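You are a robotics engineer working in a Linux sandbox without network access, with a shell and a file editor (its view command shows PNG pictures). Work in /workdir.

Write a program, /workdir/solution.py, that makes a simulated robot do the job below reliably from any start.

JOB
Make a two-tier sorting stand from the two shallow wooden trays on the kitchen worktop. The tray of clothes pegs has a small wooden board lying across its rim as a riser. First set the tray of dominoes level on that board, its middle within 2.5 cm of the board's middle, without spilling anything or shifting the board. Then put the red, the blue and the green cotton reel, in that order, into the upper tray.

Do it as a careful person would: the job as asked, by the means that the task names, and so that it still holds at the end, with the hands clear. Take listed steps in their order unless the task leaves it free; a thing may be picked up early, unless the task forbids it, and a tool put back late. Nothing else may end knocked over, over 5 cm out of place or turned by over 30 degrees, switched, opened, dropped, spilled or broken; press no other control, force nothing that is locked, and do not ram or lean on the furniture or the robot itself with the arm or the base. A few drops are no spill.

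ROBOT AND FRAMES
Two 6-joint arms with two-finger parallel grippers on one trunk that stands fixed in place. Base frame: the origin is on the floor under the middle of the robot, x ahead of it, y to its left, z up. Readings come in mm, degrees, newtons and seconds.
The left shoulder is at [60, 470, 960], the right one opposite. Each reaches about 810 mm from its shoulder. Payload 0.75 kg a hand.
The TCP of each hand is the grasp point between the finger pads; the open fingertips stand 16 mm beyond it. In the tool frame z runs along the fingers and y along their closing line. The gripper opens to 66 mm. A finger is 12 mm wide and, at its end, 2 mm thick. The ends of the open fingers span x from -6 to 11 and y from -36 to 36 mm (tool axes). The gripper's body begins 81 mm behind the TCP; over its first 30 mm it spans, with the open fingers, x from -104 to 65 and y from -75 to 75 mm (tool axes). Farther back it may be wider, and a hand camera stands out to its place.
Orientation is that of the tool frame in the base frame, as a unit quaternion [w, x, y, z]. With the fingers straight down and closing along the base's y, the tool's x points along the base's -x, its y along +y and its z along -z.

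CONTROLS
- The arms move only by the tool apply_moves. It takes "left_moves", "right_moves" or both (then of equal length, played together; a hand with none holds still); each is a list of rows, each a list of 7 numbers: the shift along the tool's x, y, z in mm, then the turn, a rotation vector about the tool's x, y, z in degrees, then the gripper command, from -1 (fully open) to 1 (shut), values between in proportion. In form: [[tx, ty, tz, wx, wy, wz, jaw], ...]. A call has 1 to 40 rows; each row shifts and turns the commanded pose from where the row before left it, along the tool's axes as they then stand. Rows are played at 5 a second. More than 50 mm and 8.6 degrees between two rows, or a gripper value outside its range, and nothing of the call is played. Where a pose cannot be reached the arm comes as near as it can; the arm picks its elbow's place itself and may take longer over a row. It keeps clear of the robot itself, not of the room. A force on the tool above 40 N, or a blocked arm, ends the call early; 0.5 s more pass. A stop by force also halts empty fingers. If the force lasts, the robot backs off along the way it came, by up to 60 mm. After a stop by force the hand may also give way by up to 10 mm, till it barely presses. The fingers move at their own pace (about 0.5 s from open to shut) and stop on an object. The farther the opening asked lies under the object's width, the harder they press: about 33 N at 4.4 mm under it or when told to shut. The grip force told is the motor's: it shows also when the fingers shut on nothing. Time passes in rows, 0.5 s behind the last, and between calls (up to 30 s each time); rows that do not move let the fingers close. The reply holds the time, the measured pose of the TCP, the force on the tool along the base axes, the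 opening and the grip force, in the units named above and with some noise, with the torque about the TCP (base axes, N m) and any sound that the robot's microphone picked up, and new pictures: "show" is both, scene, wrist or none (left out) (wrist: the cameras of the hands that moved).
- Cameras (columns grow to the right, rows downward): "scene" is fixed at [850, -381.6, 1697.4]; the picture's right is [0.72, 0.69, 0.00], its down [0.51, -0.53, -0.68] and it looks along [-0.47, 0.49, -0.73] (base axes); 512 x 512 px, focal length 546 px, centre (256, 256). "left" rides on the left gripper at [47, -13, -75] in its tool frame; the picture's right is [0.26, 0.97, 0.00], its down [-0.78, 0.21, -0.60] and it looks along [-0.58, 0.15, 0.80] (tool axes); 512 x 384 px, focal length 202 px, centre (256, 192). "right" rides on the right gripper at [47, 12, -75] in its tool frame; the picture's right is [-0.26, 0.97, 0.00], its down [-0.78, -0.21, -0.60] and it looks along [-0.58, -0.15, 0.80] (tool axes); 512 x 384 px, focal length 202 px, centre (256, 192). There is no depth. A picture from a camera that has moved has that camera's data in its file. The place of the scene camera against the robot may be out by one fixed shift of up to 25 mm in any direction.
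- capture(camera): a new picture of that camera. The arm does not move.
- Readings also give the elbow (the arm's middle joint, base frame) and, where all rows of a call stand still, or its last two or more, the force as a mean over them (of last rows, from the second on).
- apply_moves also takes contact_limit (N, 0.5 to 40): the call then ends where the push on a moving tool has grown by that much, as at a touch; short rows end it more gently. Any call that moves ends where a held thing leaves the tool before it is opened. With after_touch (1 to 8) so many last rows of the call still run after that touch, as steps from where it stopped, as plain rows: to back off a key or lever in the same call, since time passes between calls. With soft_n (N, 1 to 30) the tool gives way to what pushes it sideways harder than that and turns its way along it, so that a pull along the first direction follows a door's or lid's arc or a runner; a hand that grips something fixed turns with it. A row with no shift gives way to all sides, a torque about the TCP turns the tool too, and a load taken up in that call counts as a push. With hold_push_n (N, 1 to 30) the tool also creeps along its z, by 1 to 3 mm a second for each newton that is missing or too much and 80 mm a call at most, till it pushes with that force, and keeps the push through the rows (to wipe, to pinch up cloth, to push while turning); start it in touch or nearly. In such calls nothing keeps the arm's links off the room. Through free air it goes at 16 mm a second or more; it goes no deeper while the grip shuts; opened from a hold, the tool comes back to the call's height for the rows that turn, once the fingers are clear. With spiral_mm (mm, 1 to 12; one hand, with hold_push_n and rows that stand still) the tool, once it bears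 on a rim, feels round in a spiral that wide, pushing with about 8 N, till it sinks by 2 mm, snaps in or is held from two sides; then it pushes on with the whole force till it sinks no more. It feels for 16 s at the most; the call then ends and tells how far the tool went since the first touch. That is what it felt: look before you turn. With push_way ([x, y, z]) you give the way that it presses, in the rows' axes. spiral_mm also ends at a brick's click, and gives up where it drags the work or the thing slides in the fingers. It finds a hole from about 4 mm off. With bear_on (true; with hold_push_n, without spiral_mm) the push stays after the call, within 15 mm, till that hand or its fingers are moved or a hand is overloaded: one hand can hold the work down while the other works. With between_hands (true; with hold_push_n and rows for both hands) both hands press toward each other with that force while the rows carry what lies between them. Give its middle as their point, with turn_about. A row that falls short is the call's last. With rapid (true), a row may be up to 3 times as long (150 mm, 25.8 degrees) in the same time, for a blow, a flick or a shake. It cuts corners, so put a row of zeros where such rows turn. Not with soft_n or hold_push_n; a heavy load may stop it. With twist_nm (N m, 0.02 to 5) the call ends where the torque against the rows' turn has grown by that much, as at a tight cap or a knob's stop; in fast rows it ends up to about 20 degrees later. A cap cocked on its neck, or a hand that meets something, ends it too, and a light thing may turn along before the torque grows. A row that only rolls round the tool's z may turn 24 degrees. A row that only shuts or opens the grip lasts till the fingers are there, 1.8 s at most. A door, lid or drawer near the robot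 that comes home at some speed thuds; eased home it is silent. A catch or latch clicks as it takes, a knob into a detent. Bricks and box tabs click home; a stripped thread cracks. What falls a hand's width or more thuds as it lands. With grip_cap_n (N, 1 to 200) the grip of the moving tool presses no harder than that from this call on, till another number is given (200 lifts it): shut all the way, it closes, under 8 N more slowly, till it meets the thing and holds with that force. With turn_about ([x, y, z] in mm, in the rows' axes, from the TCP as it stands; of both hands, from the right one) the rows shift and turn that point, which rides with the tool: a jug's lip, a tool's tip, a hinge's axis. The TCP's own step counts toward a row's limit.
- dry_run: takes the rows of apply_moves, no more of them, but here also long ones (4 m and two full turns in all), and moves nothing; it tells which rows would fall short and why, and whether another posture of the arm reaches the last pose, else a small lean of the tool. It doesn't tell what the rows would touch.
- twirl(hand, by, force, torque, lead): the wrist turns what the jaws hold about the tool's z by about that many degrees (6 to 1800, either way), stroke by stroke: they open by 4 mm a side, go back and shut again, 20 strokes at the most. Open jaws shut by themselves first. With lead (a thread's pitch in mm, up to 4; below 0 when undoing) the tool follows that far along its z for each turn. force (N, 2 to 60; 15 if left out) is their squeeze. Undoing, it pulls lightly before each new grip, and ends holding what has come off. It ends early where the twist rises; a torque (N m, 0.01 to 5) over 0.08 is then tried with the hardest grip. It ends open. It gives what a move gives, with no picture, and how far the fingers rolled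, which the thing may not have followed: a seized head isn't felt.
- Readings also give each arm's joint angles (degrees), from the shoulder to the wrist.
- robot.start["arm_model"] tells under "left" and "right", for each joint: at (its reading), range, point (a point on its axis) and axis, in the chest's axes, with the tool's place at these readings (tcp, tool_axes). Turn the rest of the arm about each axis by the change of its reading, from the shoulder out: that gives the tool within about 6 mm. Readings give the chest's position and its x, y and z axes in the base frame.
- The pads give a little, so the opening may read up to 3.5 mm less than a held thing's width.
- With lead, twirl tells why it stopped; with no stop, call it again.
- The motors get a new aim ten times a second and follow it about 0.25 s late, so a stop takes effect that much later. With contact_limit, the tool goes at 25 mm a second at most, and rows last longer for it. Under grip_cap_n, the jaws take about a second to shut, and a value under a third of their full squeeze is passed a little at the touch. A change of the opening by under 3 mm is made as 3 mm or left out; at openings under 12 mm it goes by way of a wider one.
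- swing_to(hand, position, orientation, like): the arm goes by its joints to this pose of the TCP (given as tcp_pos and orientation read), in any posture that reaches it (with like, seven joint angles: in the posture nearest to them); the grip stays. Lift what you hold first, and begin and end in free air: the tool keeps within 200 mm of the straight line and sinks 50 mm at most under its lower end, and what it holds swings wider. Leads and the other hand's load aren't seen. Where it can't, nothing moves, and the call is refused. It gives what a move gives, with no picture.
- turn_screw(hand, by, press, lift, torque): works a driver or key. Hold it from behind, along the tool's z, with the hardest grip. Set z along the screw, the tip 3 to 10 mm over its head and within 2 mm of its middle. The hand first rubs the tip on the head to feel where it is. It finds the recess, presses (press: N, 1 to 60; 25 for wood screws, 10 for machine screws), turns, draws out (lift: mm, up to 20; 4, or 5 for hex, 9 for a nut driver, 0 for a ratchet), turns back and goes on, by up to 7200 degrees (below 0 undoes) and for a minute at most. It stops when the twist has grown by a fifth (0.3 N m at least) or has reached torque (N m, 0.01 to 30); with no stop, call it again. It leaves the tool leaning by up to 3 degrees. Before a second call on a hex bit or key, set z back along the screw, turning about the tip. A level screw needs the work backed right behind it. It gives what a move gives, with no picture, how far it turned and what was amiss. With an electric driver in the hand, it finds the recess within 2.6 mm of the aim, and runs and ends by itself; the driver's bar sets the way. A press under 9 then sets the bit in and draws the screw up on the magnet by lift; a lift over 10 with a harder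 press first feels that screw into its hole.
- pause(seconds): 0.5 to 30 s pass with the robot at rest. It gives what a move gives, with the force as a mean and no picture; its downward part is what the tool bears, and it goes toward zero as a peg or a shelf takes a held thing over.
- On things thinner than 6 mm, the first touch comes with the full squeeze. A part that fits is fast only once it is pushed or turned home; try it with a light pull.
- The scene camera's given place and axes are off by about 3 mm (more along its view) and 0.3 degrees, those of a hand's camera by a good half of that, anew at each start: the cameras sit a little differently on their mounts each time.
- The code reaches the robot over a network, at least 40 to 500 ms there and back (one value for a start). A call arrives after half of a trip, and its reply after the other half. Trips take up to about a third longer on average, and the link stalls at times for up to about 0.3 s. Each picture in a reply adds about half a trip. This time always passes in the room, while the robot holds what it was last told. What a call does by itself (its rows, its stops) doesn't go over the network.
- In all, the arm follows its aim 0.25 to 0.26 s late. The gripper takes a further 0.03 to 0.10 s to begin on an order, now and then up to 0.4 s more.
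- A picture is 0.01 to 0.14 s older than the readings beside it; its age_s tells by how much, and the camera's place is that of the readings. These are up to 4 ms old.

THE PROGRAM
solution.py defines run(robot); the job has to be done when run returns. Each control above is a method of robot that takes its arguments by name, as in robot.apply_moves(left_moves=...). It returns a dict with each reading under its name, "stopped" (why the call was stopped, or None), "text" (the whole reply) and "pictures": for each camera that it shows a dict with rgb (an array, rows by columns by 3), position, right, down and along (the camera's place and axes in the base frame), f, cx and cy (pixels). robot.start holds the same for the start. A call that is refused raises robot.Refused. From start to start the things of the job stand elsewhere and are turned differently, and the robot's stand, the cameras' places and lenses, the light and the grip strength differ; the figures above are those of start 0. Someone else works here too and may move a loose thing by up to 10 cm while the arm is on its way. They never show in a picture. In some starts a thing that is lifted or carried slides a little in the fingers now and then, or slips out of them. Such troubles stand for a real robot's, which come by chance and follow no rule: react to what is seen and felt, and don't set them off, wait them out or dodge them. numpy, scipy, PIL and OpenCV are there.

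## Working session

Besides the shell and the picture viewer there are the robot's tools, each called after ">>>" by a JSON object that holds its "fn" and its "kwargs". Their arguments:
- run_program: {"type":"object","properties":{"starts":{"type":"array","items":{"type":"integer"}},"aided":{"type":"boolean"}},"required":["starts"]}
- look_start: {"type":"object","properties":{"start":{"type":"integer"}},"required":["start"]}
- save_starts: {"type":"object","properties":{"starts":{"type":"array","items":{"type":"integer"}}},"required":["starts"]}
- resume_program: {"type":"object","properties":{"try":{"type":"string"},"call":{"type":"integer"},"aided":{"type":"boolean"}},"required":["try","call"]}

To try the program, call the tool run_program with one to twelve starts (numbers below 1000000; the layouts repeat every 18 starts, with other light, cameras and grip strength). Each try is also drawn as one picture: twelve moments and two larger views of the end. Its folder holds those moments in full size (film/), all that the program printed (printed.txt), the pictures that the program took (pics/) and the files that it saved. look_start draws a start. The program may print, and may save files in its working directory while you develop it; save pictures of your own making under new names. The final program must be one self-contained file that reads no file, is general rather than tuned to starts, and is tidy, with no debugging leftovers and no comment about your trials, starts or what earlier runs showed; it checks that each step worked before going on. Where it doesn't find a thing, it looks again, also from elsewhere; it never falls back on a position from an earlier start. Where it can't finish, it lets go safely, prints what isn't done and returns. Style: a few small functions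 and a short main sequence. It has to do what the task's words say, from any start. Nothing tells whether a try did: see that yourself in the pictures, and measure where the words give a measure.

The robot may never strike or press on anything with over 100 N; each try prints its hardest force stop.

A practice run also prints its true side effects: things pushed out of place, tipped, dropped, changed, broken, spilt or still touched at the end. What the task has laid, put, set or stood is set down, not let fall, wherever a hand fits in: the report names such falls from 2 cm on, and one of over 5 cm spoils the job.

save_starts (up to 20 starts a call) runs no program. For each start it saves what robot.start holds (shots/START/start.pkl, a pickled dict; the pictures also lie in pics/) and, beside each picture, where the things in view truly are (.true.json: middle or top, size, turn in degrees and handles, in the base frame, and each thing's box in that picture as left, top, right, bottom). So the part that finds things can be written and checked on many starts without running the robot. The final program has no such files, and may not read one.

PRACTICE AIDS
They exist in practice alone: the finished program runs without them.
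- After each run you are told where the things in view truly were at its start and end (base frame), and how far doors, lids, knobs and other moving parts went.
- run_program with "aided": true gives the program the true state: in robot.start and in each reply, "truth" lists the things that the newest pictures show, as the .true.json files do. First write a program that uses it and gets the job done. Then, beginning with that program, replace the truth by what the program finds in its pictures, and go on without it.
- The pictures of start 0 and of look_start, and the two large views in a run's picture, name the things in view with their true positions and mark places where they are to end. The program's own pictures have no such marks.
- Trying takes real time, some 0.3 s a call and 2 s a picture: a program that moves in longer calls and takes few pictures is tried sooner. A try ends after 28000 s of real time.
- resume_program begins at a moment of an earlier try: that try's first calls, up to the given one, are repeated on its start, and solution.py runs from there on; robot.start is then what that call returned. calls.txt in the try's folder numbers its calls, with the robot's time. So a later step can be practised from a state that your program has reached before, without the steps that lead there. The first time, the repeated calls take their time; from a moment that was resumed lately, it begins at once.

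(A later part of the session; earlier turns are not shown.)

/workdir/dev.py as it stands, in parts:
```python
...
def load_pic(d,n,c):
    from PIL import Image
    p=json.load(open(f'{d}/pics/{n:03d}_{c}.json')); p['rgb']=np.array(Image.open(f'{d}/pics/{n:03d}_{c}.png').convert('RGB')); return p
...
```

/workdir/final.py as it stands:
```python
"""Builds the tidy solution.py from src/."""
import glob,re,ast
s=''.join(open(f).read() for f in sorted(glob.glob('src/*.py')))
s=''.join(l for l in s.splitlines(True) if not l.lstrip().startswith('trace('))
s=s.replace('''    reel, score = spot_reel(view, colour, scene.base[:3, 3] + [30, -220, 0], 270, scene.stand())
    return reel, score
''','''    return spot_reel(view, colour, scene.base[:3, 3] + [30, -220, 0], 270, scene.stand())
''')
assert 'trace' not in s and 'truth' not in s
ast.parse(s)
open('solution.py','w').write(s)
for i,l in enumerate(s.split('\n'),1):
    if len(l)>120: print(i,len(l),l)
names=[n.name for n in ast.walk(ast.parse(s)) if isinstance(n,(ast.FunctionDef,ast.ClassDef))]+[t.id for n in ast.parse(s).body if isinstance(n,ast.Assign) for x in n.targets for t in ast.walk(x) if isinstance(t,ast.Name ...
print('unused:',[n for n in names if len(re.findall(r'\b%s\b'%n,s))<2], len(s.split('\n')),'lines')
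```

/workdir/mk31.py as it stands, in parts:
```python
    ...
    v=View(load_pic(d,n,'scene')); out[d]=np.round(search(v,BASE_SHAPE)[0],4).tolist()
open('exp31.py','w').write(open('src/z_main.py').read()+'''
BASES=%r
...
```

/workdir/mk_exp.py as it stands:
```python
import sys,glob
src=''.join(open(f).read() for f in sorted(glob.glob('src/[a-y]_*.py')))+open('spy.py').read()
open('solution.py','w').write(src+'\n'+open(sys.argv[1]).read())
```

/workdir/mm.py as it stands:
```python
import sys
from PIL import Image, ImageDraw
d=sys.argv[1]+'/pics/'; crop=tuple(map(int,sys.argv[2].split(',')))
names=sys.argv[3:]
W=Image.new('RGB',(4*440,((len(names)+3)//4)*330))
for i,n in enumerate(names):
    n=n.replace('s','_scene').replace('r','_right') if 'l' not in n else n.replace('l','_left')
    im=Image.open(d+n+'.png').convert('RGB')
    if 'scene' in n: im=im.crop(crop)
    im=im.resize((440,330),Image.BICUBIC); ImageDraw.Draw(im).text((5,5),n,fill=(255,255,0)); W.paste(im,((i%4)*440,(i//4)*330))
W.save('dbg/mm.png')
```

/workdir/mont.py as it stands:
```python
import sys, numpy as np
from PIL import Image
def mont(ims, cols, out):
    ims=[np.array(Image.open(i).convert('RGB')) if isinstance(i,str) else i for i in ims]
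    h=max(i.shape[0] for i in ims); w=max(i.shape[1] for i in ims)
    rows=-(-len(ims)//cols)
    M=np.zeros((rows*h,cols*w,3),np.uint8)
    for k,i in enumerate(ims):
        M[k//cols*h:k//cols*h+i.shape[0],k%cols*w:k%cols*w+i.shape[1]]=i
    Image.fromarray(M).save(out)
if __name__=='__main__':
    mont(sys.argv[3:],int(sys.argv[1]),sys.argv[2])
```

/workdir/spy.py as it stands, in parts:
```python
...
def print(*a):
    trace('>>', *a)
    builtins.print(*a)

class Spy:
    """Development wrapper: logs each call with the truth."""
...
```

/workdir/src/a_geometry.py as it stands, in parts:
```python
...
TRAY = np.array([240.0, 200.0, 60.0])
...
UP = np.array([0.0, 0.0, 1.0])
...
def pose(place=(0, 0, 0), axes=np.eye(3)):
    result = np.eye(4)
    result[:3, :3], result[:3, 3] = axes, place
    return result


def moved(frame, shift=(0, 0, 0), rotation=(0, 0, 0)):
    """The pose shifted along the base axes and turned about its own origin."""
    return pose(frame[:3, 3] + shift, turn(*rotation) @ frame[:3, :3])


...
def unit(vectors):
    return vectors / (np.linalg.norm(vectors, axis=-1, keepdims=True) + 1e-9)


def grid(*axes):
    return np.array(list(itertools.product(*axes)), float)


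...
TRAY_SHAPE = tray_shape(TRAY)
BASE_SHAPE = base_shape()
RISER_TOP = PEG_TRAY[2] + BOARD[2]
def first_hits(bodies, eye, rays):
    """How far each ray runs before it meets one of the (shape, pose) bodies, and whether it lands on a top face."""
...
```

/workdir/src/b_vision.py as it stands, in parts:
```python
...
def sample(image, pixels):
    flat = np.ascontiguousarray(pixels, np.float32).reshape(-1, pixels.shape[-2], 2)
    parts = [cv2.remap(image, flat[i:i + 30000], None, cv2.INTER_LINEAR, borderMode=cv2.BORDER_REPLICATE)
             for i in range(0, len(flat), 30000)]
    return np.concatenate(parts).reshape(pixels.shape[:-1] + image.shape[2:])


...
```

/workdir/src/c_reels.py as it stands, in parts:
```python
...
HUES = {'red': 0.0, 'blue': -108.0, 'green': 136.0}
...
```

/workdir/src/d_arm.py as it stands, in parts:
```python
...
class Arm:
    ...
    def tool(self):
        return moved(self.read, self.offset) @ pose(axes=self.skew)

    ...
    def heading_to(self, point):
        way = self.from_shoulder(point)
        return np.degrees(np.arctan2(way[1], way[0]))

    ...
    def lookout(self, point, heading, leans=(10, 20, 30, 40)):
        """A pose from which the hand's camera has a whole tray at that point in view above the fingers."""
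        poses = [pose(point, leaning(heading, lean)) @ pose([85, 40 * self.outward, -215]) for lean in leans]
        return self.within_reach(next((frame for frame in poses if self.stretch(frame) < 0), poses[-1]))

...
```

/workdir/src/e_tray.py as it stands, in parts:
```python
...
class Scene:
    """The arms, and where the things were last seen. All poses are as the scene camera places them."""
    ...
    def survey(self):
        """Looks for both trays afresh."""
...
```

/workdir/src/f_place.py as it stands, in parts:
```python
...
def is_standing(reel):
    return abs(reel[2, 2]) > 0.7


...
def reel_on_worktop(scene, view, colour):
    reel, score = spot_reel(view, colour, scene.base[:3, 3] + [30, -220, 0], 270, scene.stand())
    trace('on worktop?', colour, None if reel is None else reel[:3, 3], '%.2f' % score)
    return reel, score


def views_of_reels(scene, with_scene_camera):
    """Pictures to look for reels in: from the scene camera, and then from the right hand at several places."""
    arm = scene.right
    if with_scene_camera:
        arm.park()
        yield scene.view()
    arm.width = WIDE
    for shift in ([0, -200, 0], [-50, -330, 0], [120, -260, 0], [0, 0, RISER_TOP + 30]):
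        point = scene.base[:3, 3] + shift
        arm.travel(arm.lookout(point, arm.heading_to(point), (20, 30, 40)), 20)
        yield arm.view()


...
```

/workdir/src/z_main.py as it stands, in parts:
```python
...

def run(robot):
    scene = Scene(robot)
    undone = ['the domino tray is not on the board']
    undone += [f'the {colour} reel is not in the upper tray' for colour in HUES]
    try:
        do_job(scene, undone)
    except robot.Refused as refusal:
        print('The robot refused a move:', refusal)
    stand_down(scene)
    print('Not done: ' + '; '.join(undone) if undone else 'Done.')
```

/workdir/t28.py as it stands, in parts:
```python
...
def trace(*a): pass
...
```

```bash
cd /workdir; sed -n '1,/align right/p' runs/035_start212/trace.txt | grep -v -e '^   fit' -e capture | cut -c1-165 | sed -n 12,62p
```

```text
follow base [389.2 -28.5 904.1] tray [352.7 318.2 904.2] [0.  0.  0.1]
 #13 30s l [326 412 950] z [ 24  -1 -52] F [1 0 7] op 12.7 0  TRAY [333 315 935] yaw 0 tilt 0
 #14 31s l [326 412 945] z [ 24  -1 -52] F [1 1 8] op 12.7 0  TRAY [333 315 935] yaw 0 tilt 0
 #15 32s l [325 412 937] z [ 24  -1 -52] F [0 1 8] op 12.7 0  TRAY [333 315 935] yaw 0 tilt 0
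 #16 34s l [325 412 936] z [ 24  -1 -52] F [-3  3  9] op 6.7 29  TRAY [333 315 935] yaw 0 tilt 0
follow base [389.2 -28.5 904.1] tray [352.7 318.7 904.2] [ 0.  0. -0.]
 #19 37s l [320 414 940] z [ 22  -6 -53] F [  2  -2 -18] op 7.8 29  TRAY [327 316 936] yaw 0 tilt 1
watch 1.00 [-0.4 -0.2 -0.1  6.2 -2.1  1.5] depth 27
 #21 39s l [326 412 956] z [ 22  -6 -53] F [  3   0 -18] op 7.8 29  TRAY [333 314 953] yaw 0 tilt 1
watch 1.00 [-0.5 -0.2  0.   6.2 -2.1  1.5] depth 27
follow base [389.2 -28.5 904. ] tray [353.3 318.1 922.9] [ 1.  -0.1  0.2]
 #24 44s l [ 329  412 1041] z [ 23  -8 -52] F [0 0 2] op 0.0 23 STOP stopped in row 7 (left hand): the held thing left the tool; the comman TRAY [336 324 935] yaw 1 
>> The domino tray slipped out of the fingers.
 #25 45s l [ 329  412 1040] z [ 23  -8 -52] F [0 0 2] op 23.9 0  TRAY [336 324 935] yaw 1 tilt 0
 #26 47s l [ 307  418 1118] z [ 21  -8 -53] F [ 2 -3 -9] op 23.9 0  TRAY [336 324 935] yaw 1 tilt 0
 #27 49s l [ 259  563 1166] z [  0   0 -57] F [ -9  -5 -12] op 23.9 0  TRAY [336 324 935] yaw 1 tilt 0
follow base [389.2 -28.5 904. ] tray [355.9 326.7 904.1] [0.  0.  1.5]
placed 356.6944371890857
 #29 52s l [ 216  369 1132] z [  9  -1 -57] F [ 5 -2  9] op 58.0 0  TRAY [336 324 935] yaw 1 tilt 0
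follow base [389.2 -28.4 904. ] tray [355.9 326.8 904.1] [0.  0.  1.4]
align left 0.94 249 1 offset [19.8  2.1  0.5] skew [-0.9 -0.2  0.1]
 #32 55s l [ 300  419 1114] z [ 24   0 -52] F [ 9 -5  9] op 58.0 0  TRAY [336 324 935] yaw 1 tilt 0
 #33 56s l [ 300  420 1006] z [ 24   0 -52] F [ 8 -1  6] op 58.0 0  TRAY [336 324 935] yaw 1 tilt 0
follow base [389.2 -28.4 904. ] tray [355.9 326.8 904.1] [0.  0.  1.4]
 #35 60s l [325 420 953] z [ 25   0 -52] F [ 0 -1  8] op 58.0 0  TRAY [336 324 935] yaw 1 tilt 0
follow base [389.2 -28.4 904. ] tray [355.8 326.8 904.1] [0.  0.  1.4]
 #37 62s l [324 421 952] z [ 25   0 -52] F [0 0 3] op 13.1 0  TRAY [336 324 935] yaw 1 tilt 0
 #38 64s l [326 421 946] z [ 24   0 -52] F [-1  1  8] op 13.1 0  TRAY [336 324 935] yaw 1 tilt 0
 #39 65s l [326 420 940] z [ 24   0 -52] F [ 1 -2  8] op 13.1 0  TRAY [336 324 935] yaw 1 tilt 0
 #40 66s l [326 421 935] z [ 24   0 -52] F [-3  2  3] op 13.1 0  TRAY [336 324 935] yaw 1 tilt 0
 #41 68s l [325 421 935] z [ 24   0 -52] F [-5  0  4] op 6.7 28  TRAY [336 325 935] yaw 1 tilt 0
follow base [389.2 -28.4 904. ] tray [355.8 328.  904. ] [0.  0.  1.4]
 #44 71s l [319 424 939] z [ 22  -6 -53] F [  4  -2 -18] op 7.8 28  TRAY [329 326 937] yaw 2 tilt 1
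watch 0.99 [-1.  -0.1  0.8  6.3 -1.6  1.5] depth 30
 #46 73s l [328 422 954] z [ 23  -7 -52] F [ -1  -2 -17] op 7.8 29  TRAY [338 324 954] yaw 1 tilt 1
watch 0.99 [-1.  -0.1  0.6  6.2 -1.5  1.5] depth 29
follow base [389.2 -28.3 903.9] tray [358.1 329.  924.2] [ 0.  -0.6  1.4]
 #49 77s l [ 330  422 1043] z [ 22  -7 -52] F [  3   0 -16] op 7.8 30  TRAY [ 341  325 1043] yaw 2 tilt 0
watch 0.99 [-1.3 -0.1  0.9  6.3 -1.5  1.6] depth 30
follow base [389.2 -28.4 903.9] tray [ 360.1  329.7 1012.4] [0.3 0.1 1.9]
 #52 86s l [ 362   66 1046] z [ 23  -7 -52] F [-11  21 -16] op 7.8 29  TRAY [ 370  -33 1046] yaw 0 tilt 2
watch 0.97 [ 0.2 -0.2 -0.3  6.2 -1.7  1.1] depth 29
follow base [389.2 -28.1 904. ] tray [ 390.2  -32.3 1015.2] [ 0.3 -1.9  0.3]
 #55 89s l [ 363   67 1039] z [ 22  -7 -52] F [ 2 -6  1] op 7.8 29  TRAY [ 371  -32 1039] yaw 0 tilt 0
 #56 90s l [ 364   70 1025] z [ 21  -7 -53] F [ 4 -8  1] op 7.8 29  TRAY [ 372  -29 1025] yaw 0 tilt 0
 #57 91s l [ 363   71 1019] z [ 21  -7 -53] F [ 4 -9  2] op 7.8 28  TRAY [ 371  -28 1018] yaw 0 tilt 0
 #58 93s l [ 363   73 1017] z [ 22  -5 -53] F [-10  21 -12] op 7.6 29  TRAY [ 370  -25 1014] yaw 0 tilt 2
 #59 94s l [ 363   70 1011] z [ 22  -4 -53] F [-11  21  -9] op 7.0 29  TRAY [ 370  -28 1011] yaw -1 tilt 0
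 #60 95s l [ 363   69 1012] z [ 22  -4 -53] F [-5  9  0] op 7.0 29  TRAY [ 370  -29 1011] yaw -1 tilt 0
 #61 96s l [ 363   68 1011] z [ 22  -5 -53] F [-2  4  3] op 7.0 29  TRAY [ 369  -31 1011] yaw -1 tilt 0
 #62 98s l [ 364   68 1011] z [ 22  -5 -53] F [  7 -14  15] op 7.0 29  TRAY [ 370  -31 1011] yaw -1 tilt 0
```

```bash
cd /workdir; ls runs/035_start211/pics | grep png | sed 's/.png//' | tr '\n' ' ' | cut -c1-520; echo; ls runs/035_start214/pics | grep png | sed 's/.png//' | tr '\n' ' ' | cut -c1-700; grep -m3 -B0 'on worktop? red' runs/035_start211/trace.txt; grep -m2 'close red' runs/035_start211/trace.txt;  grep -A8 'DROP blue' runs/035_start214/trace.txt | cut -c1-170
```

```text
000_left 000_right 000_scene 004_scene 007_scene 008_left 011_scene 013_scene 019_scene 020_left 022_left 025_left 026_scene 028_left 029_scene 032_left 033_scene 048_scene 049_scene 052_right 054_scene 057_right 063_right 069_scene 073_right 075_right 085_scene 088_right 091_scene 094_right 099_right 103_right 107_right 110_right 115_right 120_right 123_right 125_scene 128_right 133_right 137_right 141_right 143_scene 146_right 150_right 155_right 158_right 162_right 166_right 171_right 174_right 176_scene 179_rig

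000_left 000_right 000_scene 003_scene 006_scene 007_left 013_scene 016_scene 021_scene 024_left 026_left 029_left 031_left 032_scene 034_left 036_left 037_scene 039_left 042_left 043_scene 057_scene 058_scene 060_right 064_right 069_right 078_scene 081_right 084_scene 088_right 090_right 097_scene 101_right 108_right 114_right 118_right 127_scene 130_right 132_scene 135_right 140_right 144_right 147_right 151_right 160_right 164_right 169_right 172_right 175_right 181_scene 184_right 188_right 193_right 196_right 199_right 205_scene 208_right 212_right 217_right 220_right 223_right 231_right 235_right 239_right 243_right 246_right 252_scene 255_right 259_right 263_right 267_right 270_right 
on worktop? red [492.1 -95.  922.5] 0.13
--
on worktop? red [492.1 -96.4 922.5] 0.11
--
on worktop? red [ 346.  -213.   922.5] 0.85
close red [-27.1 -53.8   0. ] 0.03 
close red [-0.4  1.9 -0. ] 1.00 
DROP blue -17 -191
 #109 146s r [ 354 -214 1081] z [ 21  18 -50] F [-2 -3  1] op 47.9 0  [ 608 -350  919]t90 [ 374 -330  924]
      TEXT heard: thud
 #110 148s r [ 354 -213 1080] z [ 21  18 -50] F [2 0 8] op 0.0 27  [ 608 -350  919]t90 [ 374 -330  924]
 #111 capture scene 
   fit 0.84 241
   fit 0.66 121
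follow base [360.8 -43.5 908.8] tray [360.3 -44.8 985. ] [ 0.   0.  -0.9]
put [ 35.7 -18.6  42. ]
```

```bash
cd /workdir; python3 mm.py runs/035_start211 40,230,416,512 049s 054s 057r 063r 073r 091s 094r 103r; cp dbg/mm.png dbg/mm1.png; python3 mm.py runs/035_start214 100,280,409,512 132s 144r 151r 160r; python3 -c "
from PIL import Image
a,b=Image.open('dbg/mm1.png'),Image.open('dbg/mm.png'); W=Image.new('RGB',(a.width,a.height+b.height)); W.paste(a,(0,0)); W.paste(b,(0,a.height)); W.save('dbg/mm.png')"; sed -n '/align right/,/DROP/p' runs/035_start211/trace.txt | grep -e 'red' | cut -c1-100
```

```text
on worktop? red [492.1 -96.4 922.5] 0.11
in tray? red [-90. 105.  32.] 0.03
on worktop? red [ 346.  -213.   922.5] 0.85
in tray? red [-18.9  58.2  27. ] 0.00
plan red 14 (25, array([-0.7,  0.8,  0. ]), array([0., 0., 1.]))
close red [-27.1 -53.8   0. ] 0.03 
on worktop? red [ 298.6 -275.1  922.5] 0.98
in tray? red [-91.5 107.3  32. ] 0.03
plan red 14 (25, array([-0.6,  0.8,  0. ]), array([0., 0., 1.]))
close red [-0.4  1.9 -0. ] 1.00 
close red [-0.3  1.7  0. ] 1.00 
DROP red -53 -198
```

View /workdir/dbg/mm.png

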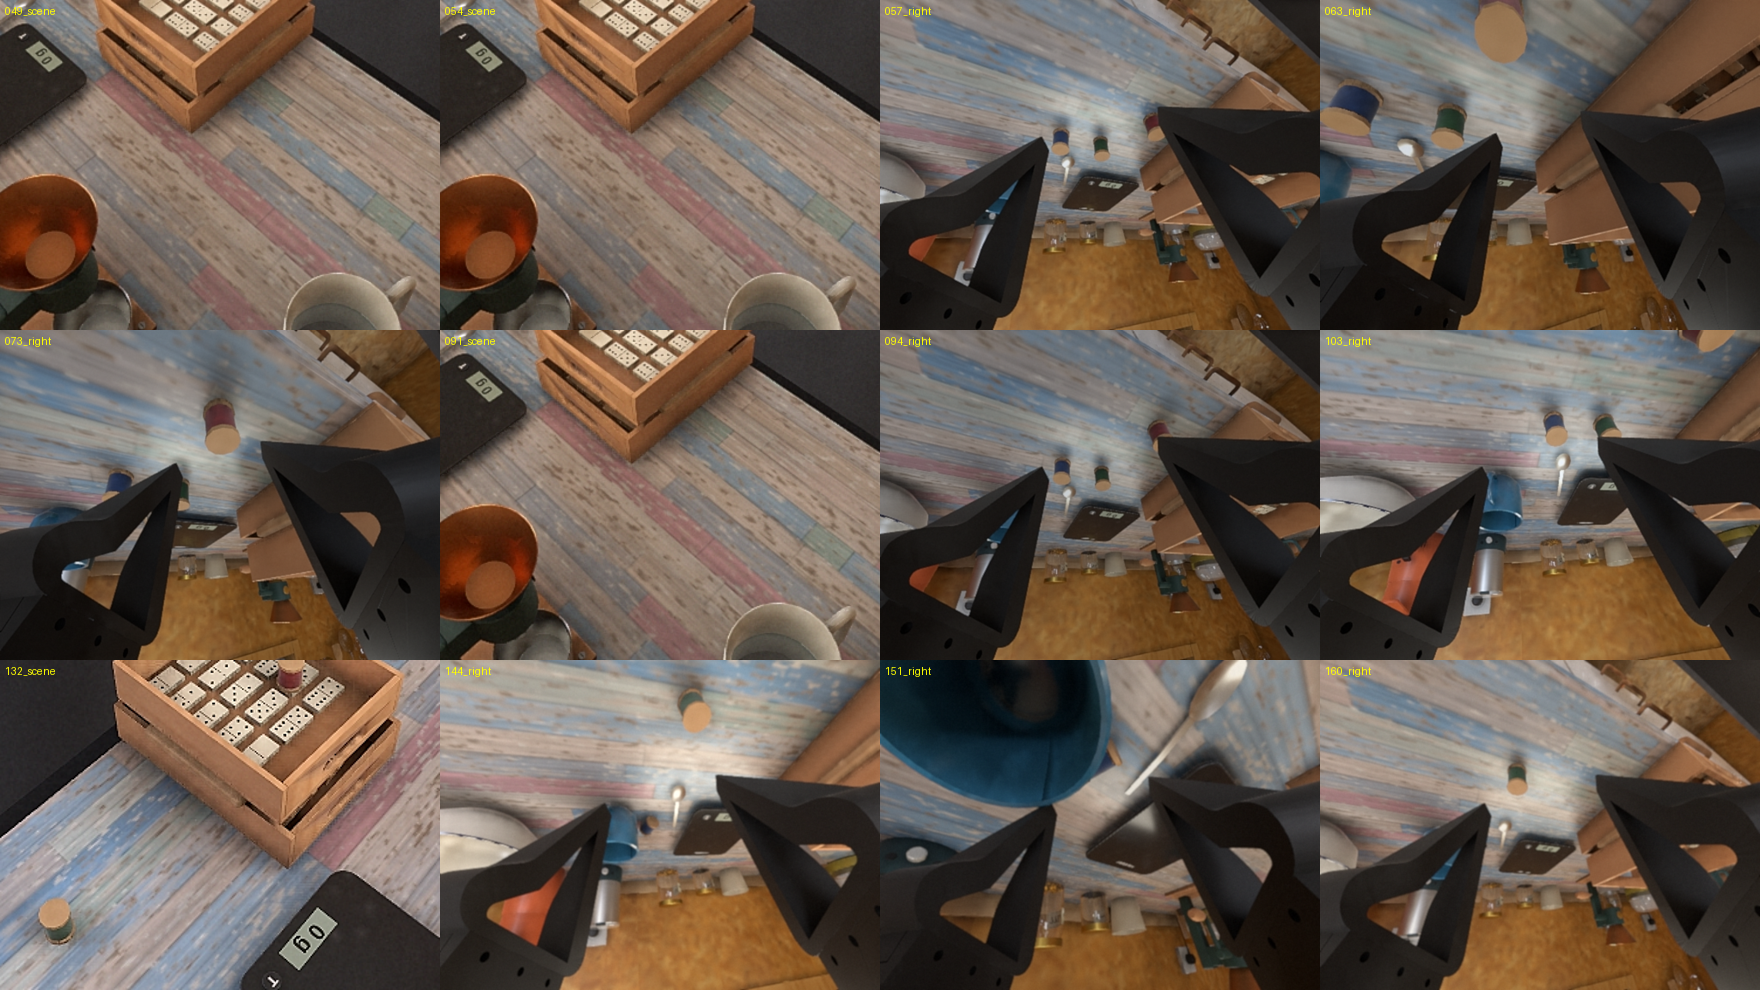

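```bash
cd /workdir; python3 - <<'E'
import glob,re,os
tot=0;rows=[]
for d in sorted(glob.glob('runs/*_start*')):
    if not os.path.exists(d+'/trace.txt'): continue
    t=open(d+'/trace.txt').read()
    if 'watch' not in t: continue
    tot+=1
    for m in re.finditer(r' #(\d+) (\d+)s l (\[.*?\]).*op (\S+) \d+ STOP stopped in (row \d+) \(left hand\): the held thing left.*?(TRAY.*)?\n',t):
        print(d[5:],m.group(1,2,3,5,6))
print(tot)
E
cat > t53.py <<'E'
import builtins
builtins.trace=lambda *a:None
from dev import *
class R:
    start=pickle.load(open('shots/0/start.pkl','rb'))
R.start.setdefault('stopped',None)
pic=load_pic('runs/035_start211',94,'right')
mask=cv2.erode((cv2.medianBlur(pic['rgb'].max(2),9)>62).astype(np.uint8),np.ones((1,1))).astype(np.float32)
# fingers only: keep the two big dark regions, fill their holes
n,lab,st,_=cv2.connectedComponentsWithStats((1-mask).astype(np.uint8))
free=np.ones_like(mask)
cv2.fillPoly(free,[np.array([[0,384],[0,262],[188,155],[199,168],[160,384]]),np.array([[512,384],[512,128],[322,121],[324,150],[440,384]])],0)
cv2.imwrite('dbg/free.png',(pic['rgb'][...,::-1]*(0.4+0.6*free[...,None])).astype(np.uint8))
CAM=pose([47,12,-75],np.array([[-0.26,0.97,0],[-0.78,-0.21,-0.60],[-0.58,-0.15,0.80]]).T)
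def sees(tool,base,pts):
    c=tool@CAM; ok=np.ones(len(pts),bool); stand=[(BASE_SHAPE,base),(TRAY_SHAPE,moved(base,RISER_TOP*UP))]
    for d in grid([-22,22],[-22,22],[0,38]):
        q=pts+d; l=(q-c[:3,3])@c[:3,:3]; px=np.array([255.5,191.5])+202*l[:,:2]/np.maximum(l[:,2:],1)
        ok&=(px>4).all(1)&(px<[507,379]).all(1)&(sample(free,px[:,None])[:,0]>0.5)
    s=pts+20*UP-c[:3,3]
    return ok&(first_hits(stand,c[:3,3],unit(s))[0]>np.linalg.norm(s,axis=1))&(np.linalg.norm(s,axis=1)<480)
arm=Scene(R).right
BASES=[pose([x,y,905]) for x,y in ((370,-30),(370,20),(370,-80),(420,20),(520,20))]
REL=grid(range(-130,171,15),range(-380,-116,13),[0])
def cover(make):
    return np.concatenate([sees(make(b),b,REL+b[:3,3]) for b in BASES])
def old(shift,swerve=0,leans=(20,30,40)):
    return lambda b: arm.lookout(b[:3,3]+shift,arm.heading_to(b[:3,3]+shift)+swerve,leans)
def show(c):
    c=c.reshape(len(BASES),21,-1)[0]
    for r in c.T[::-2]: print(''.join(str(int(v)) if v else '.' for v in r))
if __name__=='__main__':
    c=sum(cover(old(np.array(s)))*1 for s in ([0,-200,0],[-50,-330,0],[120,-260,0],[0,0,RISER_TOP+30])); print('old',(c>0).mean(),(c>1).mean()); show(c)
    cands={(x,y,z,sw):cover(old(np.array([x,y,z]),sw)) for x in range(-50,251,50) for y in range(-350,1,50) for z in (0,60,100) for sw in (0,30)}
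    for z0 in ((0,60,100),):
      for sws in ((0,),(0,30)):
        c=cover(old(np.array([0,0,RISER_TOP+30])))*1
        for k in range(4):
            key=max((k for k in cands if k[2] in z0 and k[3] in sws),key=lambda k:((c==0)&cands[k]).sum()+0.15*((c==1)&cands[k]).sum()); c=c+cands[key]; print(key,'%.2f %.2f'%((c>0).mean(),(c>1).mean()))
        show(c)
E
python3 t53.py
```

```text
014_start113 ('23', '45', '[ 332  405 1056]', 'row 8', 'TRAY [341 328 935] yaw 3 tilt 0')
014_start113 ('47', '84', '[ 346  406 1044]', 'row 7', 'TRAY [353 324 935] yaw 4 tilt 0')
018_start120 ('29', '50', '[ 353  261 1056]', 'row 9', 'TRAY [350 187 935] yaw 1 tilt 0')
018_start121 ('25', '43', '[ 338  407 1030]', 'row 6', 'TRAY [350 314 935] yaw 1 tilt 0')
020_start120 ('49', '87', '[ 352  259 1027]', 'row 6', 'TRAY [348 175 935] yaw 2 tilt 0')
020_start120 ('78', '124', '[ 352  270 1053]', 'row 8', 'TRAY [352 212 935] yaw 6 tilt 0')
035_start212 ('24', '44', '[ 329  412 1041]', 'row 7', 'TRAY [336 324 935] yaw 1 tilt 0')
61
old 0.8439909297052154 0.6081632653061224
1......11221122222222
11......1221222222222
11......1132222222222
111.....1221222232222
.11..1.12221123333223
..1111112221222333433
..1111111232332344433
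...111112333333223332
....11222332222222222
111122222333222222222
111112222232222221221
(-50, -150, 100, 0) 0.86 0.19
(-50, -250, 60, 0) 0.99 0.59
(0, -300, 60, 0) 0.99 0.85
(50, -150, 60, 0) 0.99 0.95
222232232222243332222
322232222334444333222
322223222244444443322
332222222333444445432
132232133333344544432
123333233333344554431
122333234344444444432
122233333444444445433
112222333344444444433
.12222233344433333333
.12222223333333333333
(-50, -150, 100, 0) 0.86 0.19
(-50, -250, 60, 0) 0.99 0.59
(0, -300, 60, 0) 0.99 0.85
(0, -150, 100, 30) 0.99 0.96
333322223333343332222
433332222334444333222
433333222244444443322
333333222333444445432
132243233333344544432
123333233333344554432
122333233244444444443
122233333333344445444
112222333333333344444
.12222233333322222333
.12222223332222222222
```

```bash
cd /workdir; for d in 014_start113 018_start120 018_start121 020_start120; do echo $d; grep -e watch -e 'left the tool' runs/$d/trace.txt | sed 's/.*depth/d/; s/.*left the tool.*/OUT/' | tr '\n' ' '; echo; done; ls runs/035_start212/pics | grep png | sed 's/.png//' | tr '\n' ' ' | cut -c1-420; python3 - <<'E'
import pickle
log=pickle.load(open('runs/035_start212/log.pkl','rb'))
last={}
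for n,name,kw,r in log:
    for t in r.get('truth') or []:
        if t['name'].endswith(' domino'): last[t['name']]=(n,[round(x) for x in t['centre']],round(t['yaw']),round(t['tilt']))
for k,v in sorted(last.items()): print(k,v)
E
```

```text
014_start113
d 29 OUT d 20 OUT d 29 d 29 d 29 d 29 
018_start120
d 27 d 27 d 27 OUT d 20 d 21 d 21 d 21 d 20 d 21 d 24 d 26 
018_start121
d 31 d 31 OUT d 30 d 30 d 29 d 30 
020_start120
d 26 d 27 d 28 OUT d 27 d 28 d 28 OUT d 26 d 28 d 28 d 28 d 26 
000_left 000_right 000_scene 003_scene 006_scene 007_left 010_scene 014_scene 020_scene 021_left 023_left 026_left 027_scene 033_scene 035_scene 036_left 039_scene 041_scene 048_scene 049_left 051_left 054_left 055_scene 057_left 058_scene 061_left 062_scene 079_scene 080_scene 082_right 087_right 091_right 101_scene 104_right 107_scene 110_right 115_right 118_scene 125_right 133_right 138_right 142_right 145_scene 1
0-0 domino (179, [278, 26, 990], -82, 0)
0-2 domino (179, [284, -32, 990], -100, 0)
0-4 domino (165, [278, -97, 990], -91, 0)
0-6 domino (179, [313, 26, 990], -94, 0)
1-2 domino (179, [314, -39, 990], -89, 0)
1-4 domino (179, [312, -95, 990], -91, 0)
1-6 domino (179, [338, -22, 998], 75, 180)
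2-3 domino (179, [348, -36, 990], -90, 0)
2-5 domino (179, [347, -95, 990], -91, 0)
3-3 domino (179, [388, 33, 990], -91, 0)
3-5 domino (179, [386, -36, 990], -89, 0)
4-4 domino (179, [382, -96, 990], -91, 0)
4-6 domino (175, [423, 21, 990], -93, 0)
5-6 domino (176, [422, -38, 990], -91, 0)
```

```bash
cd /workdir; python3 - <<'E'
p='src/f_place.py'; s=open(p).read()
s=s.replace('''    for shift in ([0, -200, 0], [-50, -330, 0], [120, -260, 0], [0, 0, RISER_TOP + 30]):
''','''    for shift in ([-50, -150, 100], [-50, -250, 60], [0, 0, RISER_TOP + 30], [50, -150, 60], [0, -300, 60]):
''')
open(p,'w').write(s)
open('exp33.py','w').write(open('src/z_main.py').read()+'''
def run(robot):
    scene = Scene(Spy(robot))
    scene.survey()
    scene.tray = moved(scene.base, RISER_TOP * UP)
    t = [t for t in robot.start['truth'] if t['name'] == 'bare bread board'][0]
    off = scene.right.offset = scene.base[:3, 3] - (np.array(t['centre']) - [0, 0, 68])
    reels = np.array([t['centre'] for t in scene.robot.truth['cotton reel']]) + off
    for view in views_of_reels(scene, True):
        out = []
        for c in HUES:
            r, s = reel_on_worktop(scene, view, c)
            out.append('%s %.2f%s e%3.0f' % (c[0], s, '' if r is None or is_standing(r) else 'L', 999 if r is None else np.linalg.norm((reels - r[:3, 3])[:, :2], axis=1).min()))
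        trace('LOOK', ' | '.join(out))
''')
E
python3 mk_exp.py exp33.py
```

```text
(no output)
```

>>> {"fn": "run_program", "kwargs": {"starts": [211,216,221,225], "aided": true}}

```text
start 211: the program ran to its end; ended at 32 s after 14 calls; force stops 0; side effects: none; picture: runs/036_start211/film.png
truly, at the start (base frame, mm): domino box middle [345.0, 312.0, 935.0], turned -90.0 degrees; bare bread board middle [370.0, -30.0, 973.0], turned -90.0 degrees; cotton reel middle [354.0, -206.0, 924.0], turned -37.0 degrees; cotton reel middle [440.0, -342.0, 924.0], turned 34.0 degrees; cotton reel middle [435.0, -267.0, 924.0], turned -18.0 degrees; clothes peg middle [264.0, 12.0, 916.0], turned -95.0 degrees; clothes peg middle [290.0, -75.0, 916.0], turned -86.0 degrees; clothes peg middle [319.0, -75.0, 916.0], turned -94.0 degrees; clothes peg middle [292.0, 12.0, 916.0], turned -85.0 degrees; clothes peg middle [319.0, 13.0, 916.0], turned -96.0 degrees; clothes peg middle [264.0, -73.0, 916.0], turned -86.0 degrees; peg box middle [370.0, -30.0, 935.0], turned -90.0 degrees; 1-4 domino middle [288.0, 256.0, 914.0], turned -90.0 degrees; 0-4 domino middle [254.0, 257.0, 914.0], turned -90.0 degrees; 2-5 domino middle [324.0, 255.0, 914.0], turned -90.0 degrees; clothes peg middle [430.0, -72.0, 916.0], turned -94.0 degrees
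truly, at the end (base frame, mm): domino box middle [345.0, 312.0, 935.0], turned -90.0 degrees; bare bread board middle [370.0, -30.0, 973.0], turned -90.0 degrees; cotton reel middle [354.0, -206.0, 924.0], turned -37.0 degrees; cotton reel middle [440.0, -342.0, 924.0], turned 34.0 degrees; cotton reel middle [435.0, -267.0, 924.0], turned -18.0 degrees; 0-0 domino middle [254.0, 367.0, 914.0], turned -90.0 degrees; 0-6 domino middle [290.0, 368.0, 914.0], turned -90.0 degrees; 1-6 domino middle [325.0, 368.0, 914.0], turned -90.0 degrees; 3-3 domino middle [360.0, 367.0, 914.0], turned -90.0 degrees; 4-6 domino middle [396.0, 368.0, 914.0], turned -90.0 degrees; 0-2 domino middle [254.0, 313.0, 914.0], turned -90.0 degrees; 1-2 domino middle [290.0, 312.0, 914.0], turned -90.0 degrees; 2-3 domino middle [325.0, 311.0, 914.0], turned -90.0 degrees; 3-5 domino middle [362.0, 312.0, 914.0], turned -90.0 degrees; 5-6 domino middle [397.0, 312.0, 914.0], turned -90.0 degrees; mug middle [571.0, -424.0, 948.0], turned -170.0 degrees
truly, parts that move: kitchen scale tare button slides from 0 (shut) to 2 (open) mm: -0 at the start, -0 to -0 on the way, -0 at the end

start 216: the program ran to its end; ended at 27 s after 14 calls; force stops 0; side effects: none; picture: runs/036_start216/film.png
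truly, at the start (base frame, mm): domino box middle [542.0, 239.0, 935.0], turned -90.0 degrees; bare bread board middle [520.0, 20.0, 973.0], turned -90.0 degrees; cotton reel middle [558.0, -225.0, 924.0], turned -59.0 degrees; cotton reel middle [467.0, -213.0, 924.0], turned 51.0 degrees; cotton reel middle [623.0, -176.0, 924.0], turned -45.0 degrees; clothes peg middle [414.0, -23.0, 916.0], turned -86.0 degrees; clothes peg middle [440.0, -25.0, 916.0], turned -86.0 degrees; clothes peg middle [469.0, -25.0, 916.0], turned -94.0 degrees; clothes peg middle [414.0, 62.0, 916.0], turned -95.0 degrees; clothes peg middle [442.0, 62.0, 916.0], turned -85.0 degrees; clothes peg middle [500.0, -22.0, 916.0], turned -93.0 degrees; clothes peg middle [469.0, 63.0, 916.0], turned -96.0 degrees; peg box middle [520.0, 20.0, 935.0], turned -90.0 degrees; clothes peg middle [497.0, 65.0, 916.0], turned -96.0 degrees; 0-4 domino middle [451.0, 184.0, 914.0], turned -90.0 degrees; 1-4 domino middle [485.0, 183.0, 914.0], turned -90.0 degrees
truly, at the end (base frame, mm): domino box middle [542.0, 239.0, 935.0], turned -90.0 degrees; bare bread board middle [520.0, 20.0, 973.0], turned -90.0 degrees; cotton reel middle [558.0, -225.0, 924.0], turned -59.0 degrees; cotton reel middle [467.0, -213.0, 924.0], turned 51.0 degrees; cotton reel middle [623.0, -176.0, 924.0], turned -45.0 degrees; mug middle [721.0, -374.0, 948.0], turned -170.0 degrees; teaspoon middle [710.0, -250.0, 909.0], turned -170.0 degrees; 0-0 domino middle [451.0, 294.0, 914.0], turned -90.0 degrees; clothes peg middle [414.0, -23.0, 916.0], turned -86.0 degrees; clothes peg middle [440.0, -25.0, 916.0], turned -86.0 degrees; clothes peg middle [469.0, -25.0, 916.0], turned -94.0 degrees; kitchen scale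 tare button middle [714.0, -185.0, 924.0], slid to -0.0 (shut 0.0, open 2.0); 0-6 domino middle [487.0, 295.0, 914.0], turned -90.0 degrees; 1-6 domino middle [522.0, 295.0, 914.0], turned -90.0 degrees
truly, parts that move: kitchen scale tare button slides from 0 (shut) to 2 (open) mm: -0 at the start, -0 to -0 on the way, -0 at the end

start 221: the program ran to its end; ended at 31 s after 14 calls; force stops 0; side effects: none; picture: runs/036_start221/film.png
truly, at the start (base frame, mm): domino box middle [336.0, 312.0, 935.0], turned -90.0 degrees; bare bread board middle [370.0, -80.0, 973.0], turned -90.0 degrees; cotton reel middle [388.0, -351.0, 924.0], turned -166.0 degrees; cotton reel middle [462.0, -220.0, 924.0], turned -25.0 degrees; cotton reel middle [400.0, -268.0, 924.0], turned -72.0 degrees; clothes peg middle [264.0, -123.0, 916.0], turned -86.0 degrees; clothes peg middle [290.0, -125.0, 916.0], turned -86.0 degrees; clothes peg middle [319.0, -125.0, 916.0], turned -94.0 degrees; clothes peg middle [264.0, -38.0, 916.0], turned -95.0 degrees; clothes peg middle [292.0, -38.0, 916.0], turned -85.0 degrees; peg box middle [370.0, -80.0, 935.0], turned -90.0 degrees; clothes peg middle [319.0, -37.0, 916.0], turned -96.0 degrees; 1-6 domino middle [315.0, 368.0, 914.0], turned -90.0 degrees; 0-6 domino middle [281.0, 368.0, 914.0], turned -90.0 degrees; 3-3 domino middle [351.0, 367.0, 914.0], turned -90.0 degrees; 0-0 domino middle [245.0, 367.0, 914.0], turned -90.0 degrees
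truly, at the end (base frame, mm): domino box middle [336.0, 312.0, 935.0], turned -90.0 degrees; bare bread board middle [370.0, -80.0, 973.0], turned -90.0 degrees; cotton reel middle [388.0, -351.0, 924.0], turned -166.0 degrees; cotton reel middle [462.0, -220.0, 924.0], turned -25.0 degrees; cotton reel middle [400.0, -268.0, 924.0], turned -72.0 degrees; 0-6 domino middle [281.0, 368.0, 914.0], turned -90.0 degrees; 0-0 domino middle [245.0, 367.0, 914.0], turned -90.0 degrees; 1-6 domino middle [315.0, 368.0, 914.0], turned -90.0 degrees; 3-3 domino middle [351.0, 367.0, 914.0], turned -90.0 degrees; 4-6 domino middle [387.0, 368.0, 914.0], turned -90.0 degrees; 0-2 domino middle [245.0, 313.0, 914.0], turned -90.0 degrees; 1-2 domino middle [281.0, 312.0, 914.0], turned -90.0 degrees; 2-3 domino middle [316.0, 311.0, 914.0], turned -90.0 degrees; 3-5 domino middle [352.0, 312.0, 914.0], turned -90.0 degrees; 5-6 domino middle [388.0, 312.0, 914.0], turned -90.0 degrees; batter jug middle [578.0, 622.0, 965.0], turned 20.0 degrees
truly, parts that move: kitchen scale tare button slides from 0 (shut) to 2 (open) mm: -0 at the start, -0 to -0 on the way, -0 at the end

start 225: the program ran to its end; ended at 29 s after 14 calls; force stops 0; side effects: none; picture: runs/036_start225/film.png
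truly, at the start (base frame, mm): domino box middle [399.0, 206.0, 935.0], turned -90.0 degrees; bare bread board middle [370.0, -30.0, 973.0], turned -90.0 degrees; cotton reel middle [416.0, -179.0, 924.0], turned 162.0 degrees; cotton reel middle [454.0, -273.0, 924.0], turned -127.0 degrees; cotton reel middle [365.0, -200.0, 924.0], turned -20.0 degrees; clothes peg middle [290.0, -75.0, 916.0], turned -86.0 degrees; clothes peg middle [319.0, -75.0, 916.0], turned -94.0 degrees; clothes peg middle [264.0, -73.0, 916.0], turned -86.0 degrees; clothes peg middle [350.0, -72.0, 916.0], turned -93.0 degrees; peg box middle [370.0, -30.0, 935.0], turned -90.0 degrees; clothes peg middle [292.0, 12.0, 916.0], turned -85.0 degrees; clothes peg middle [319.0, 13.0, 916.0], turned -96.0 degrees; clothes peg middle [264.0, 12.0, 916.0], turned -95.0 degrees; clothes peg middle [347.0, 15.0, 916.0], turned -96.0 degrees; 0-0 domino middle [308.0, 261.0, 914.0], turned -90.0 degrees; 0-6 domino middle [344.0, 262.0, 914.0], turned -90.0 degrees
truly, at the end (base frame, mm): domino box middle [399.0, 206.0, 935.0], turned -90.0 degrees; bare bread board middle [370.0, -30.0, 973.0], turned -90.0 degrees; cotton reel middle [416.0, -179.0, 924.0], turned 162.0 degrees; cotton reel middle [454.0, -273.0, 924.0], turned -127.0 degrees; cotton reel middle [365.0, -200.0, 924.0], turned -20.0 degrees; mug middle [571.0, -424.0, 948.0], turned -170.0 degrees; teaspoon middle [560.0, -300.0, 909.0], turned -170.0 degrees; 0-0 domino middle [308.0, 261.0, 914.0], turned -90.0 degrees; batter jug middle [578.0, 672.0, 965.0], turned 20.0 degrees; 0-6 domino middle [344.0, 262.0, 914.0], turned -90.0 degrees; 1-6 domino middle [379.0, 262.0, 914.0], turned -90.0 degrees; water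 jug middle [587.0, 404.0, 985.0], turned -10.0 degrees; 3-3 domino middle [414.0, 261.0, 914.0], turned -90.0 degrees; clothes peg middle [290.0, -75.0, 916.0], turned -86.0 degrees; clothes peg middle [319.0, -75.0, 916.0], turned -94.0 degrees; kitchen scale tare button middle [564.0, -235.0, 924.0], slid to -0.0 (shut 0.0, open 2.0)
truly, parts that move: kitchen scale tare button slides from 0 (shut) to 2 (open) mm: -0 at the start, -0 to -0 on the way, -0 at the end
```

```bash
cd /workdir; for d in runs/036_*; do echo $d; grep -e LOOK -e STOP $d/trace.txt; done
```

```text
runs/036_start211
LOOK r 0.11 e  0 | b 0.80 e  3 | g 0.93 e  4
LOOK r 0.68 e 13 | b 0.78 e 17 | g 0.85 e 15
LOOK r 0.07 e 20 | b 0.80 e 19 | g 0.86 e 23
LOOK r 0.57 e  9 | b 0.85 e 29 | g 0.68 e 19
LOOK r 0.78 e 13 | b 0.68 e  9 | g 0.83 e  5
LOOK r 0.91 e 31 | b 0.84 e 19 | g 0.46 e 25
runs/036_start216
LOOK r 1.00 e  2 | b 0.82 e  2 | g 0.00 e 53
LOOK r 0.95 e 32 | b 0.57 e 28 | g 0.88 e 36
LOOK r 0.93 e 33 | b 0.84 e 29 | g 0.91 e 39
LOOK r 0.95 e 23 | b 0.07L e 54 | g 0.98 e 25
LOOK r 0.98 e 23 | b 0.50 e 18 | g 0.91 e 26
LOOK r 0.88 e 33 | b 0.88 e 29 | g 0.86 e 41
runs/036_start221
LOOK r 0.90 e  0 | b 0.36 e  0 | g 0.47 e  1
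LOOK r 0.97 e 13 | b 0.47 e 17 | g 0.69 e 12
LOOK r 0.94 e 11 | b 0.60 e 15 | g 0.86 e  9
LOOK r 0.12 e 14 | b 0.47 e 13 | g 0.46 e 11
LOOK r 0.92 e  7 | b 0.55 e 10 | g 0.89 e  5
LOOK r 0.97 e  7 | b 0.01 e 98 | g 0.01L e 22
runs/036_start225
LOOK r 0.96 e  3 | b 0.93 e  3 | g 0.90 e  2
LOOK r 0.94 e 37 | b 0.63 e 32 | g 0.74 e 35
LOOK r 0.55 e 46 | b 0.73 e 39 | g 0.23 e 43
LOOK r 0.84 e 26 | b 0.87 e 27 | g 0.09 e 26
LOOK r 0.97 e 30 | b 0.83 e 23 | g 0.74 e 28
LOOK r 0.08 e 42 | b 0.82 e 45 | g 0.02L e 31
```

```bash
cd /workdir; python3 final.py; awk 'length>120{print FILENAME": "FNR}' solution.py; python3 -m pyflakes solution.py 2>&1 | head; grep -n -i -e trace -e truth -e 'open(' solution.py; wc -l solution.py; sed -n '/^def room_for/,/^def is_in_tray/p' solution.py; sed -n '/^def put_reel/,/^def move_reel/p' solution.py
```

```text
1060 121     _, put = best_grip(scene, colour, tray_spots(scene, colour), [lean_of(taken)] if is_standing(reel) else (20, 30, 40))
unused: ['run'] 1133 lines
solution.py: 1060
python3.13: No module named pyflakes
1132 solution.py
def room_for(scene, colour):
    """A function that tells how much room the hand has at a grip on that reel, as far as more room is of use."""
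    boxes, hand = obstacles(scene, colour), hand_points(opening_for(scene.reels[colour]))
    return lambda grip: min(clearance(grip, hand, boxes), AMPLE)


def best_grip(scene, colour, points, leans, swerves=range(-30, 61, 10), drawback=lambda grip: 0):
    """The room round the hand at the best grip that it can reach at one of these points, and that grip."""
    arm, room_at, options = scene.right, room_for(scene, colour), []
    for point, lean, swerve in itertools.product(points, leans, swerves):
        grip = pose(point, leaning(arm.heading_to(point) + swerve, lean))
        if max(arm.stretch(grip), arm.stretch(drawn_back(grip, 75))) < 0:
            room, strain = room_at(grip), max(arm.stretch(hover_over(grip)) + 15, 0)
            far = np.linalg.norm(arm.from_shoulder(point))
            options.append((room - 0.02 * abs(swerve) + 0.02 * far - 0.1 * strain - drawback(grip), room, grip))
    return max(options, key=lambda option: option[0], default=(0, -np.inf, None))[1:]


def tray_spots(scene, colour):
    """Free places for the TCP with the reel set down on the dominoes, in the part of the tray that the board bears."""
    height = FLOOR + DOMINO + REEL_RESTS[0 if is_standing(scene.reels[colour]) else 1][2, 3]
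    spots = carry(scene.tray, grid(range(-54, 37, 18), range(-54, 55, 18), [height])) + ABOVE_MIDDLE
    return [spot for spot in spots
            if all(distance(pose(spot), reel) > 45 for name, reel in scene.reels.items() if name != colour)]


def leans_for(arm, point):
    """Leans of the hand, the first of them the least with which it comfortably reaches the point."""
    reaching = [lean for lean in range(25, 41, 5) if arm.stretch(pose(point, leaning(arm.heading_to(point), lean))) < 0]
    return sorted(range(15, 46, 5), key=lambda lean: abs(lean - min(reaching, default=40) - 1))


def way_clear(scene, reel):
    """The level shift after which a reel close by the stand can be lifted past the board's end."""
    place, half = carry(np.linalg.inv(scene.base), reel[:3, 3])[:2], np.maximum(PEG_TRAY, BOARD)[:2] / 2
    outside = place - np.clip(place, 20 - half, half - 20)
    return scene.base[:3, :2] @ unit(outside) * max(REEL_RADIUS + 45 - np.linalg.norm(outside), 0)


def standing_grip(scene, colour, points):
    """A grip on a standing reel, whose lean has to serve for setting it into the tray as well."""
    best = -np.inf, None
    for lean in leans_for(scene.right, scene.tray[:3, 3] + 45 * UP):
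        room, grip = best_grip(scene, colour, points, [lean])
        if room > best[0]:
            room = min(room, best_grip(scene, colour, tray_spots(scene, colour), [lean])[0])
        if room > best[0]:
            best = room, grip
        if best[0] >= AMPLE - 2:
            break
    return best


def lying_grip(scene, colour, points):
    """A grip on a lying reel: by its ends if possible, since what it has rolled against lies at its side."""
    def drawback(grip):
        endwise = abs(scene.reels[colour][:3, 2] @ grip[:3, 1])
        alike = sum(distance(grip, miss) < 20 and abs(grip[:3, 1] @ miss[:3, 1]) > 0.95 for miss in scene.missed_grips)
        return (0 if endwise > 0.97 else 4 if endwise < 0.25 else 7) + 0.03 * lean_of(grip) + 5 * alike

    return best_grip(scene, colour, points, range(10, 46, 5), range(-50, 111, 10), drawback)


def plan_grip(scene, colour):
    """A grip on the reel with room for the hand, or None if there is none."""
    reel = scene.reels[colour]
    points = [reel[:3, 3] + ABOVE_MIDDLE + unit(way_clear(scene, reel)) * (0 if is_standing(reel) else 5)]
    room, grip = (standing_grip if is_standing(reel) else lying_grip)(scene, colour, points)
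    return grip if room > 0 else None


# ---------------------------------------------------------------- the reels

def is_in_tray(scene, reel):
def put_reel(scene, colour):
    """Sets the held reel into the upper tray or, if the hand can't get there, back on the worktop."""
    arm, reel = scene.right, scene.reels[colour]
    hold = np.linalg.inv(arm.tool) @ pose(arm.tool[:3, 3] - ABOVE_MIDDLE, reel[:3, :3])
    taken = moved(arm.tool, way_clear(scene, reel))
    if distance(taken, arm.tool) > 3:
        arm.go(moved(taken, 12 * UP), 6, speed=50)
    scene.follow()
    _, put = best_grip(scene, colour, tray_spots(scene, colour), [lean_of(taken)] if is_standing(reel) else (20, 30, 40))
    arrived = put is not None and any(arm.travel(hover_over(put), 8) for _ in range(3) if holds_reel(arm))
    if arrived and holds_reel(arm):
        lower_reel(scene, colour, put, hold)
    elif holds_reel(arm):
        arm.travel(moved(taken, 25 * UP))
        arm.land(taken, 25)
    else:
        print(f'The {colour} reel slipped out of the fingers.')
    was_held, scene.reels[colour] = holds_reel(arm), arm.tool @ hold
    arm.let_go(opening_for(reel))
    seen, score = reel_in_tray(scene, arm.view(), colour)
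    if score > LIKELY:
        scene.reels[colour] = seen
    elif not find_reel(scene, colour, True) and not was_held:
        del scene.reels[colour]


def move_reel(scene, colour):
```

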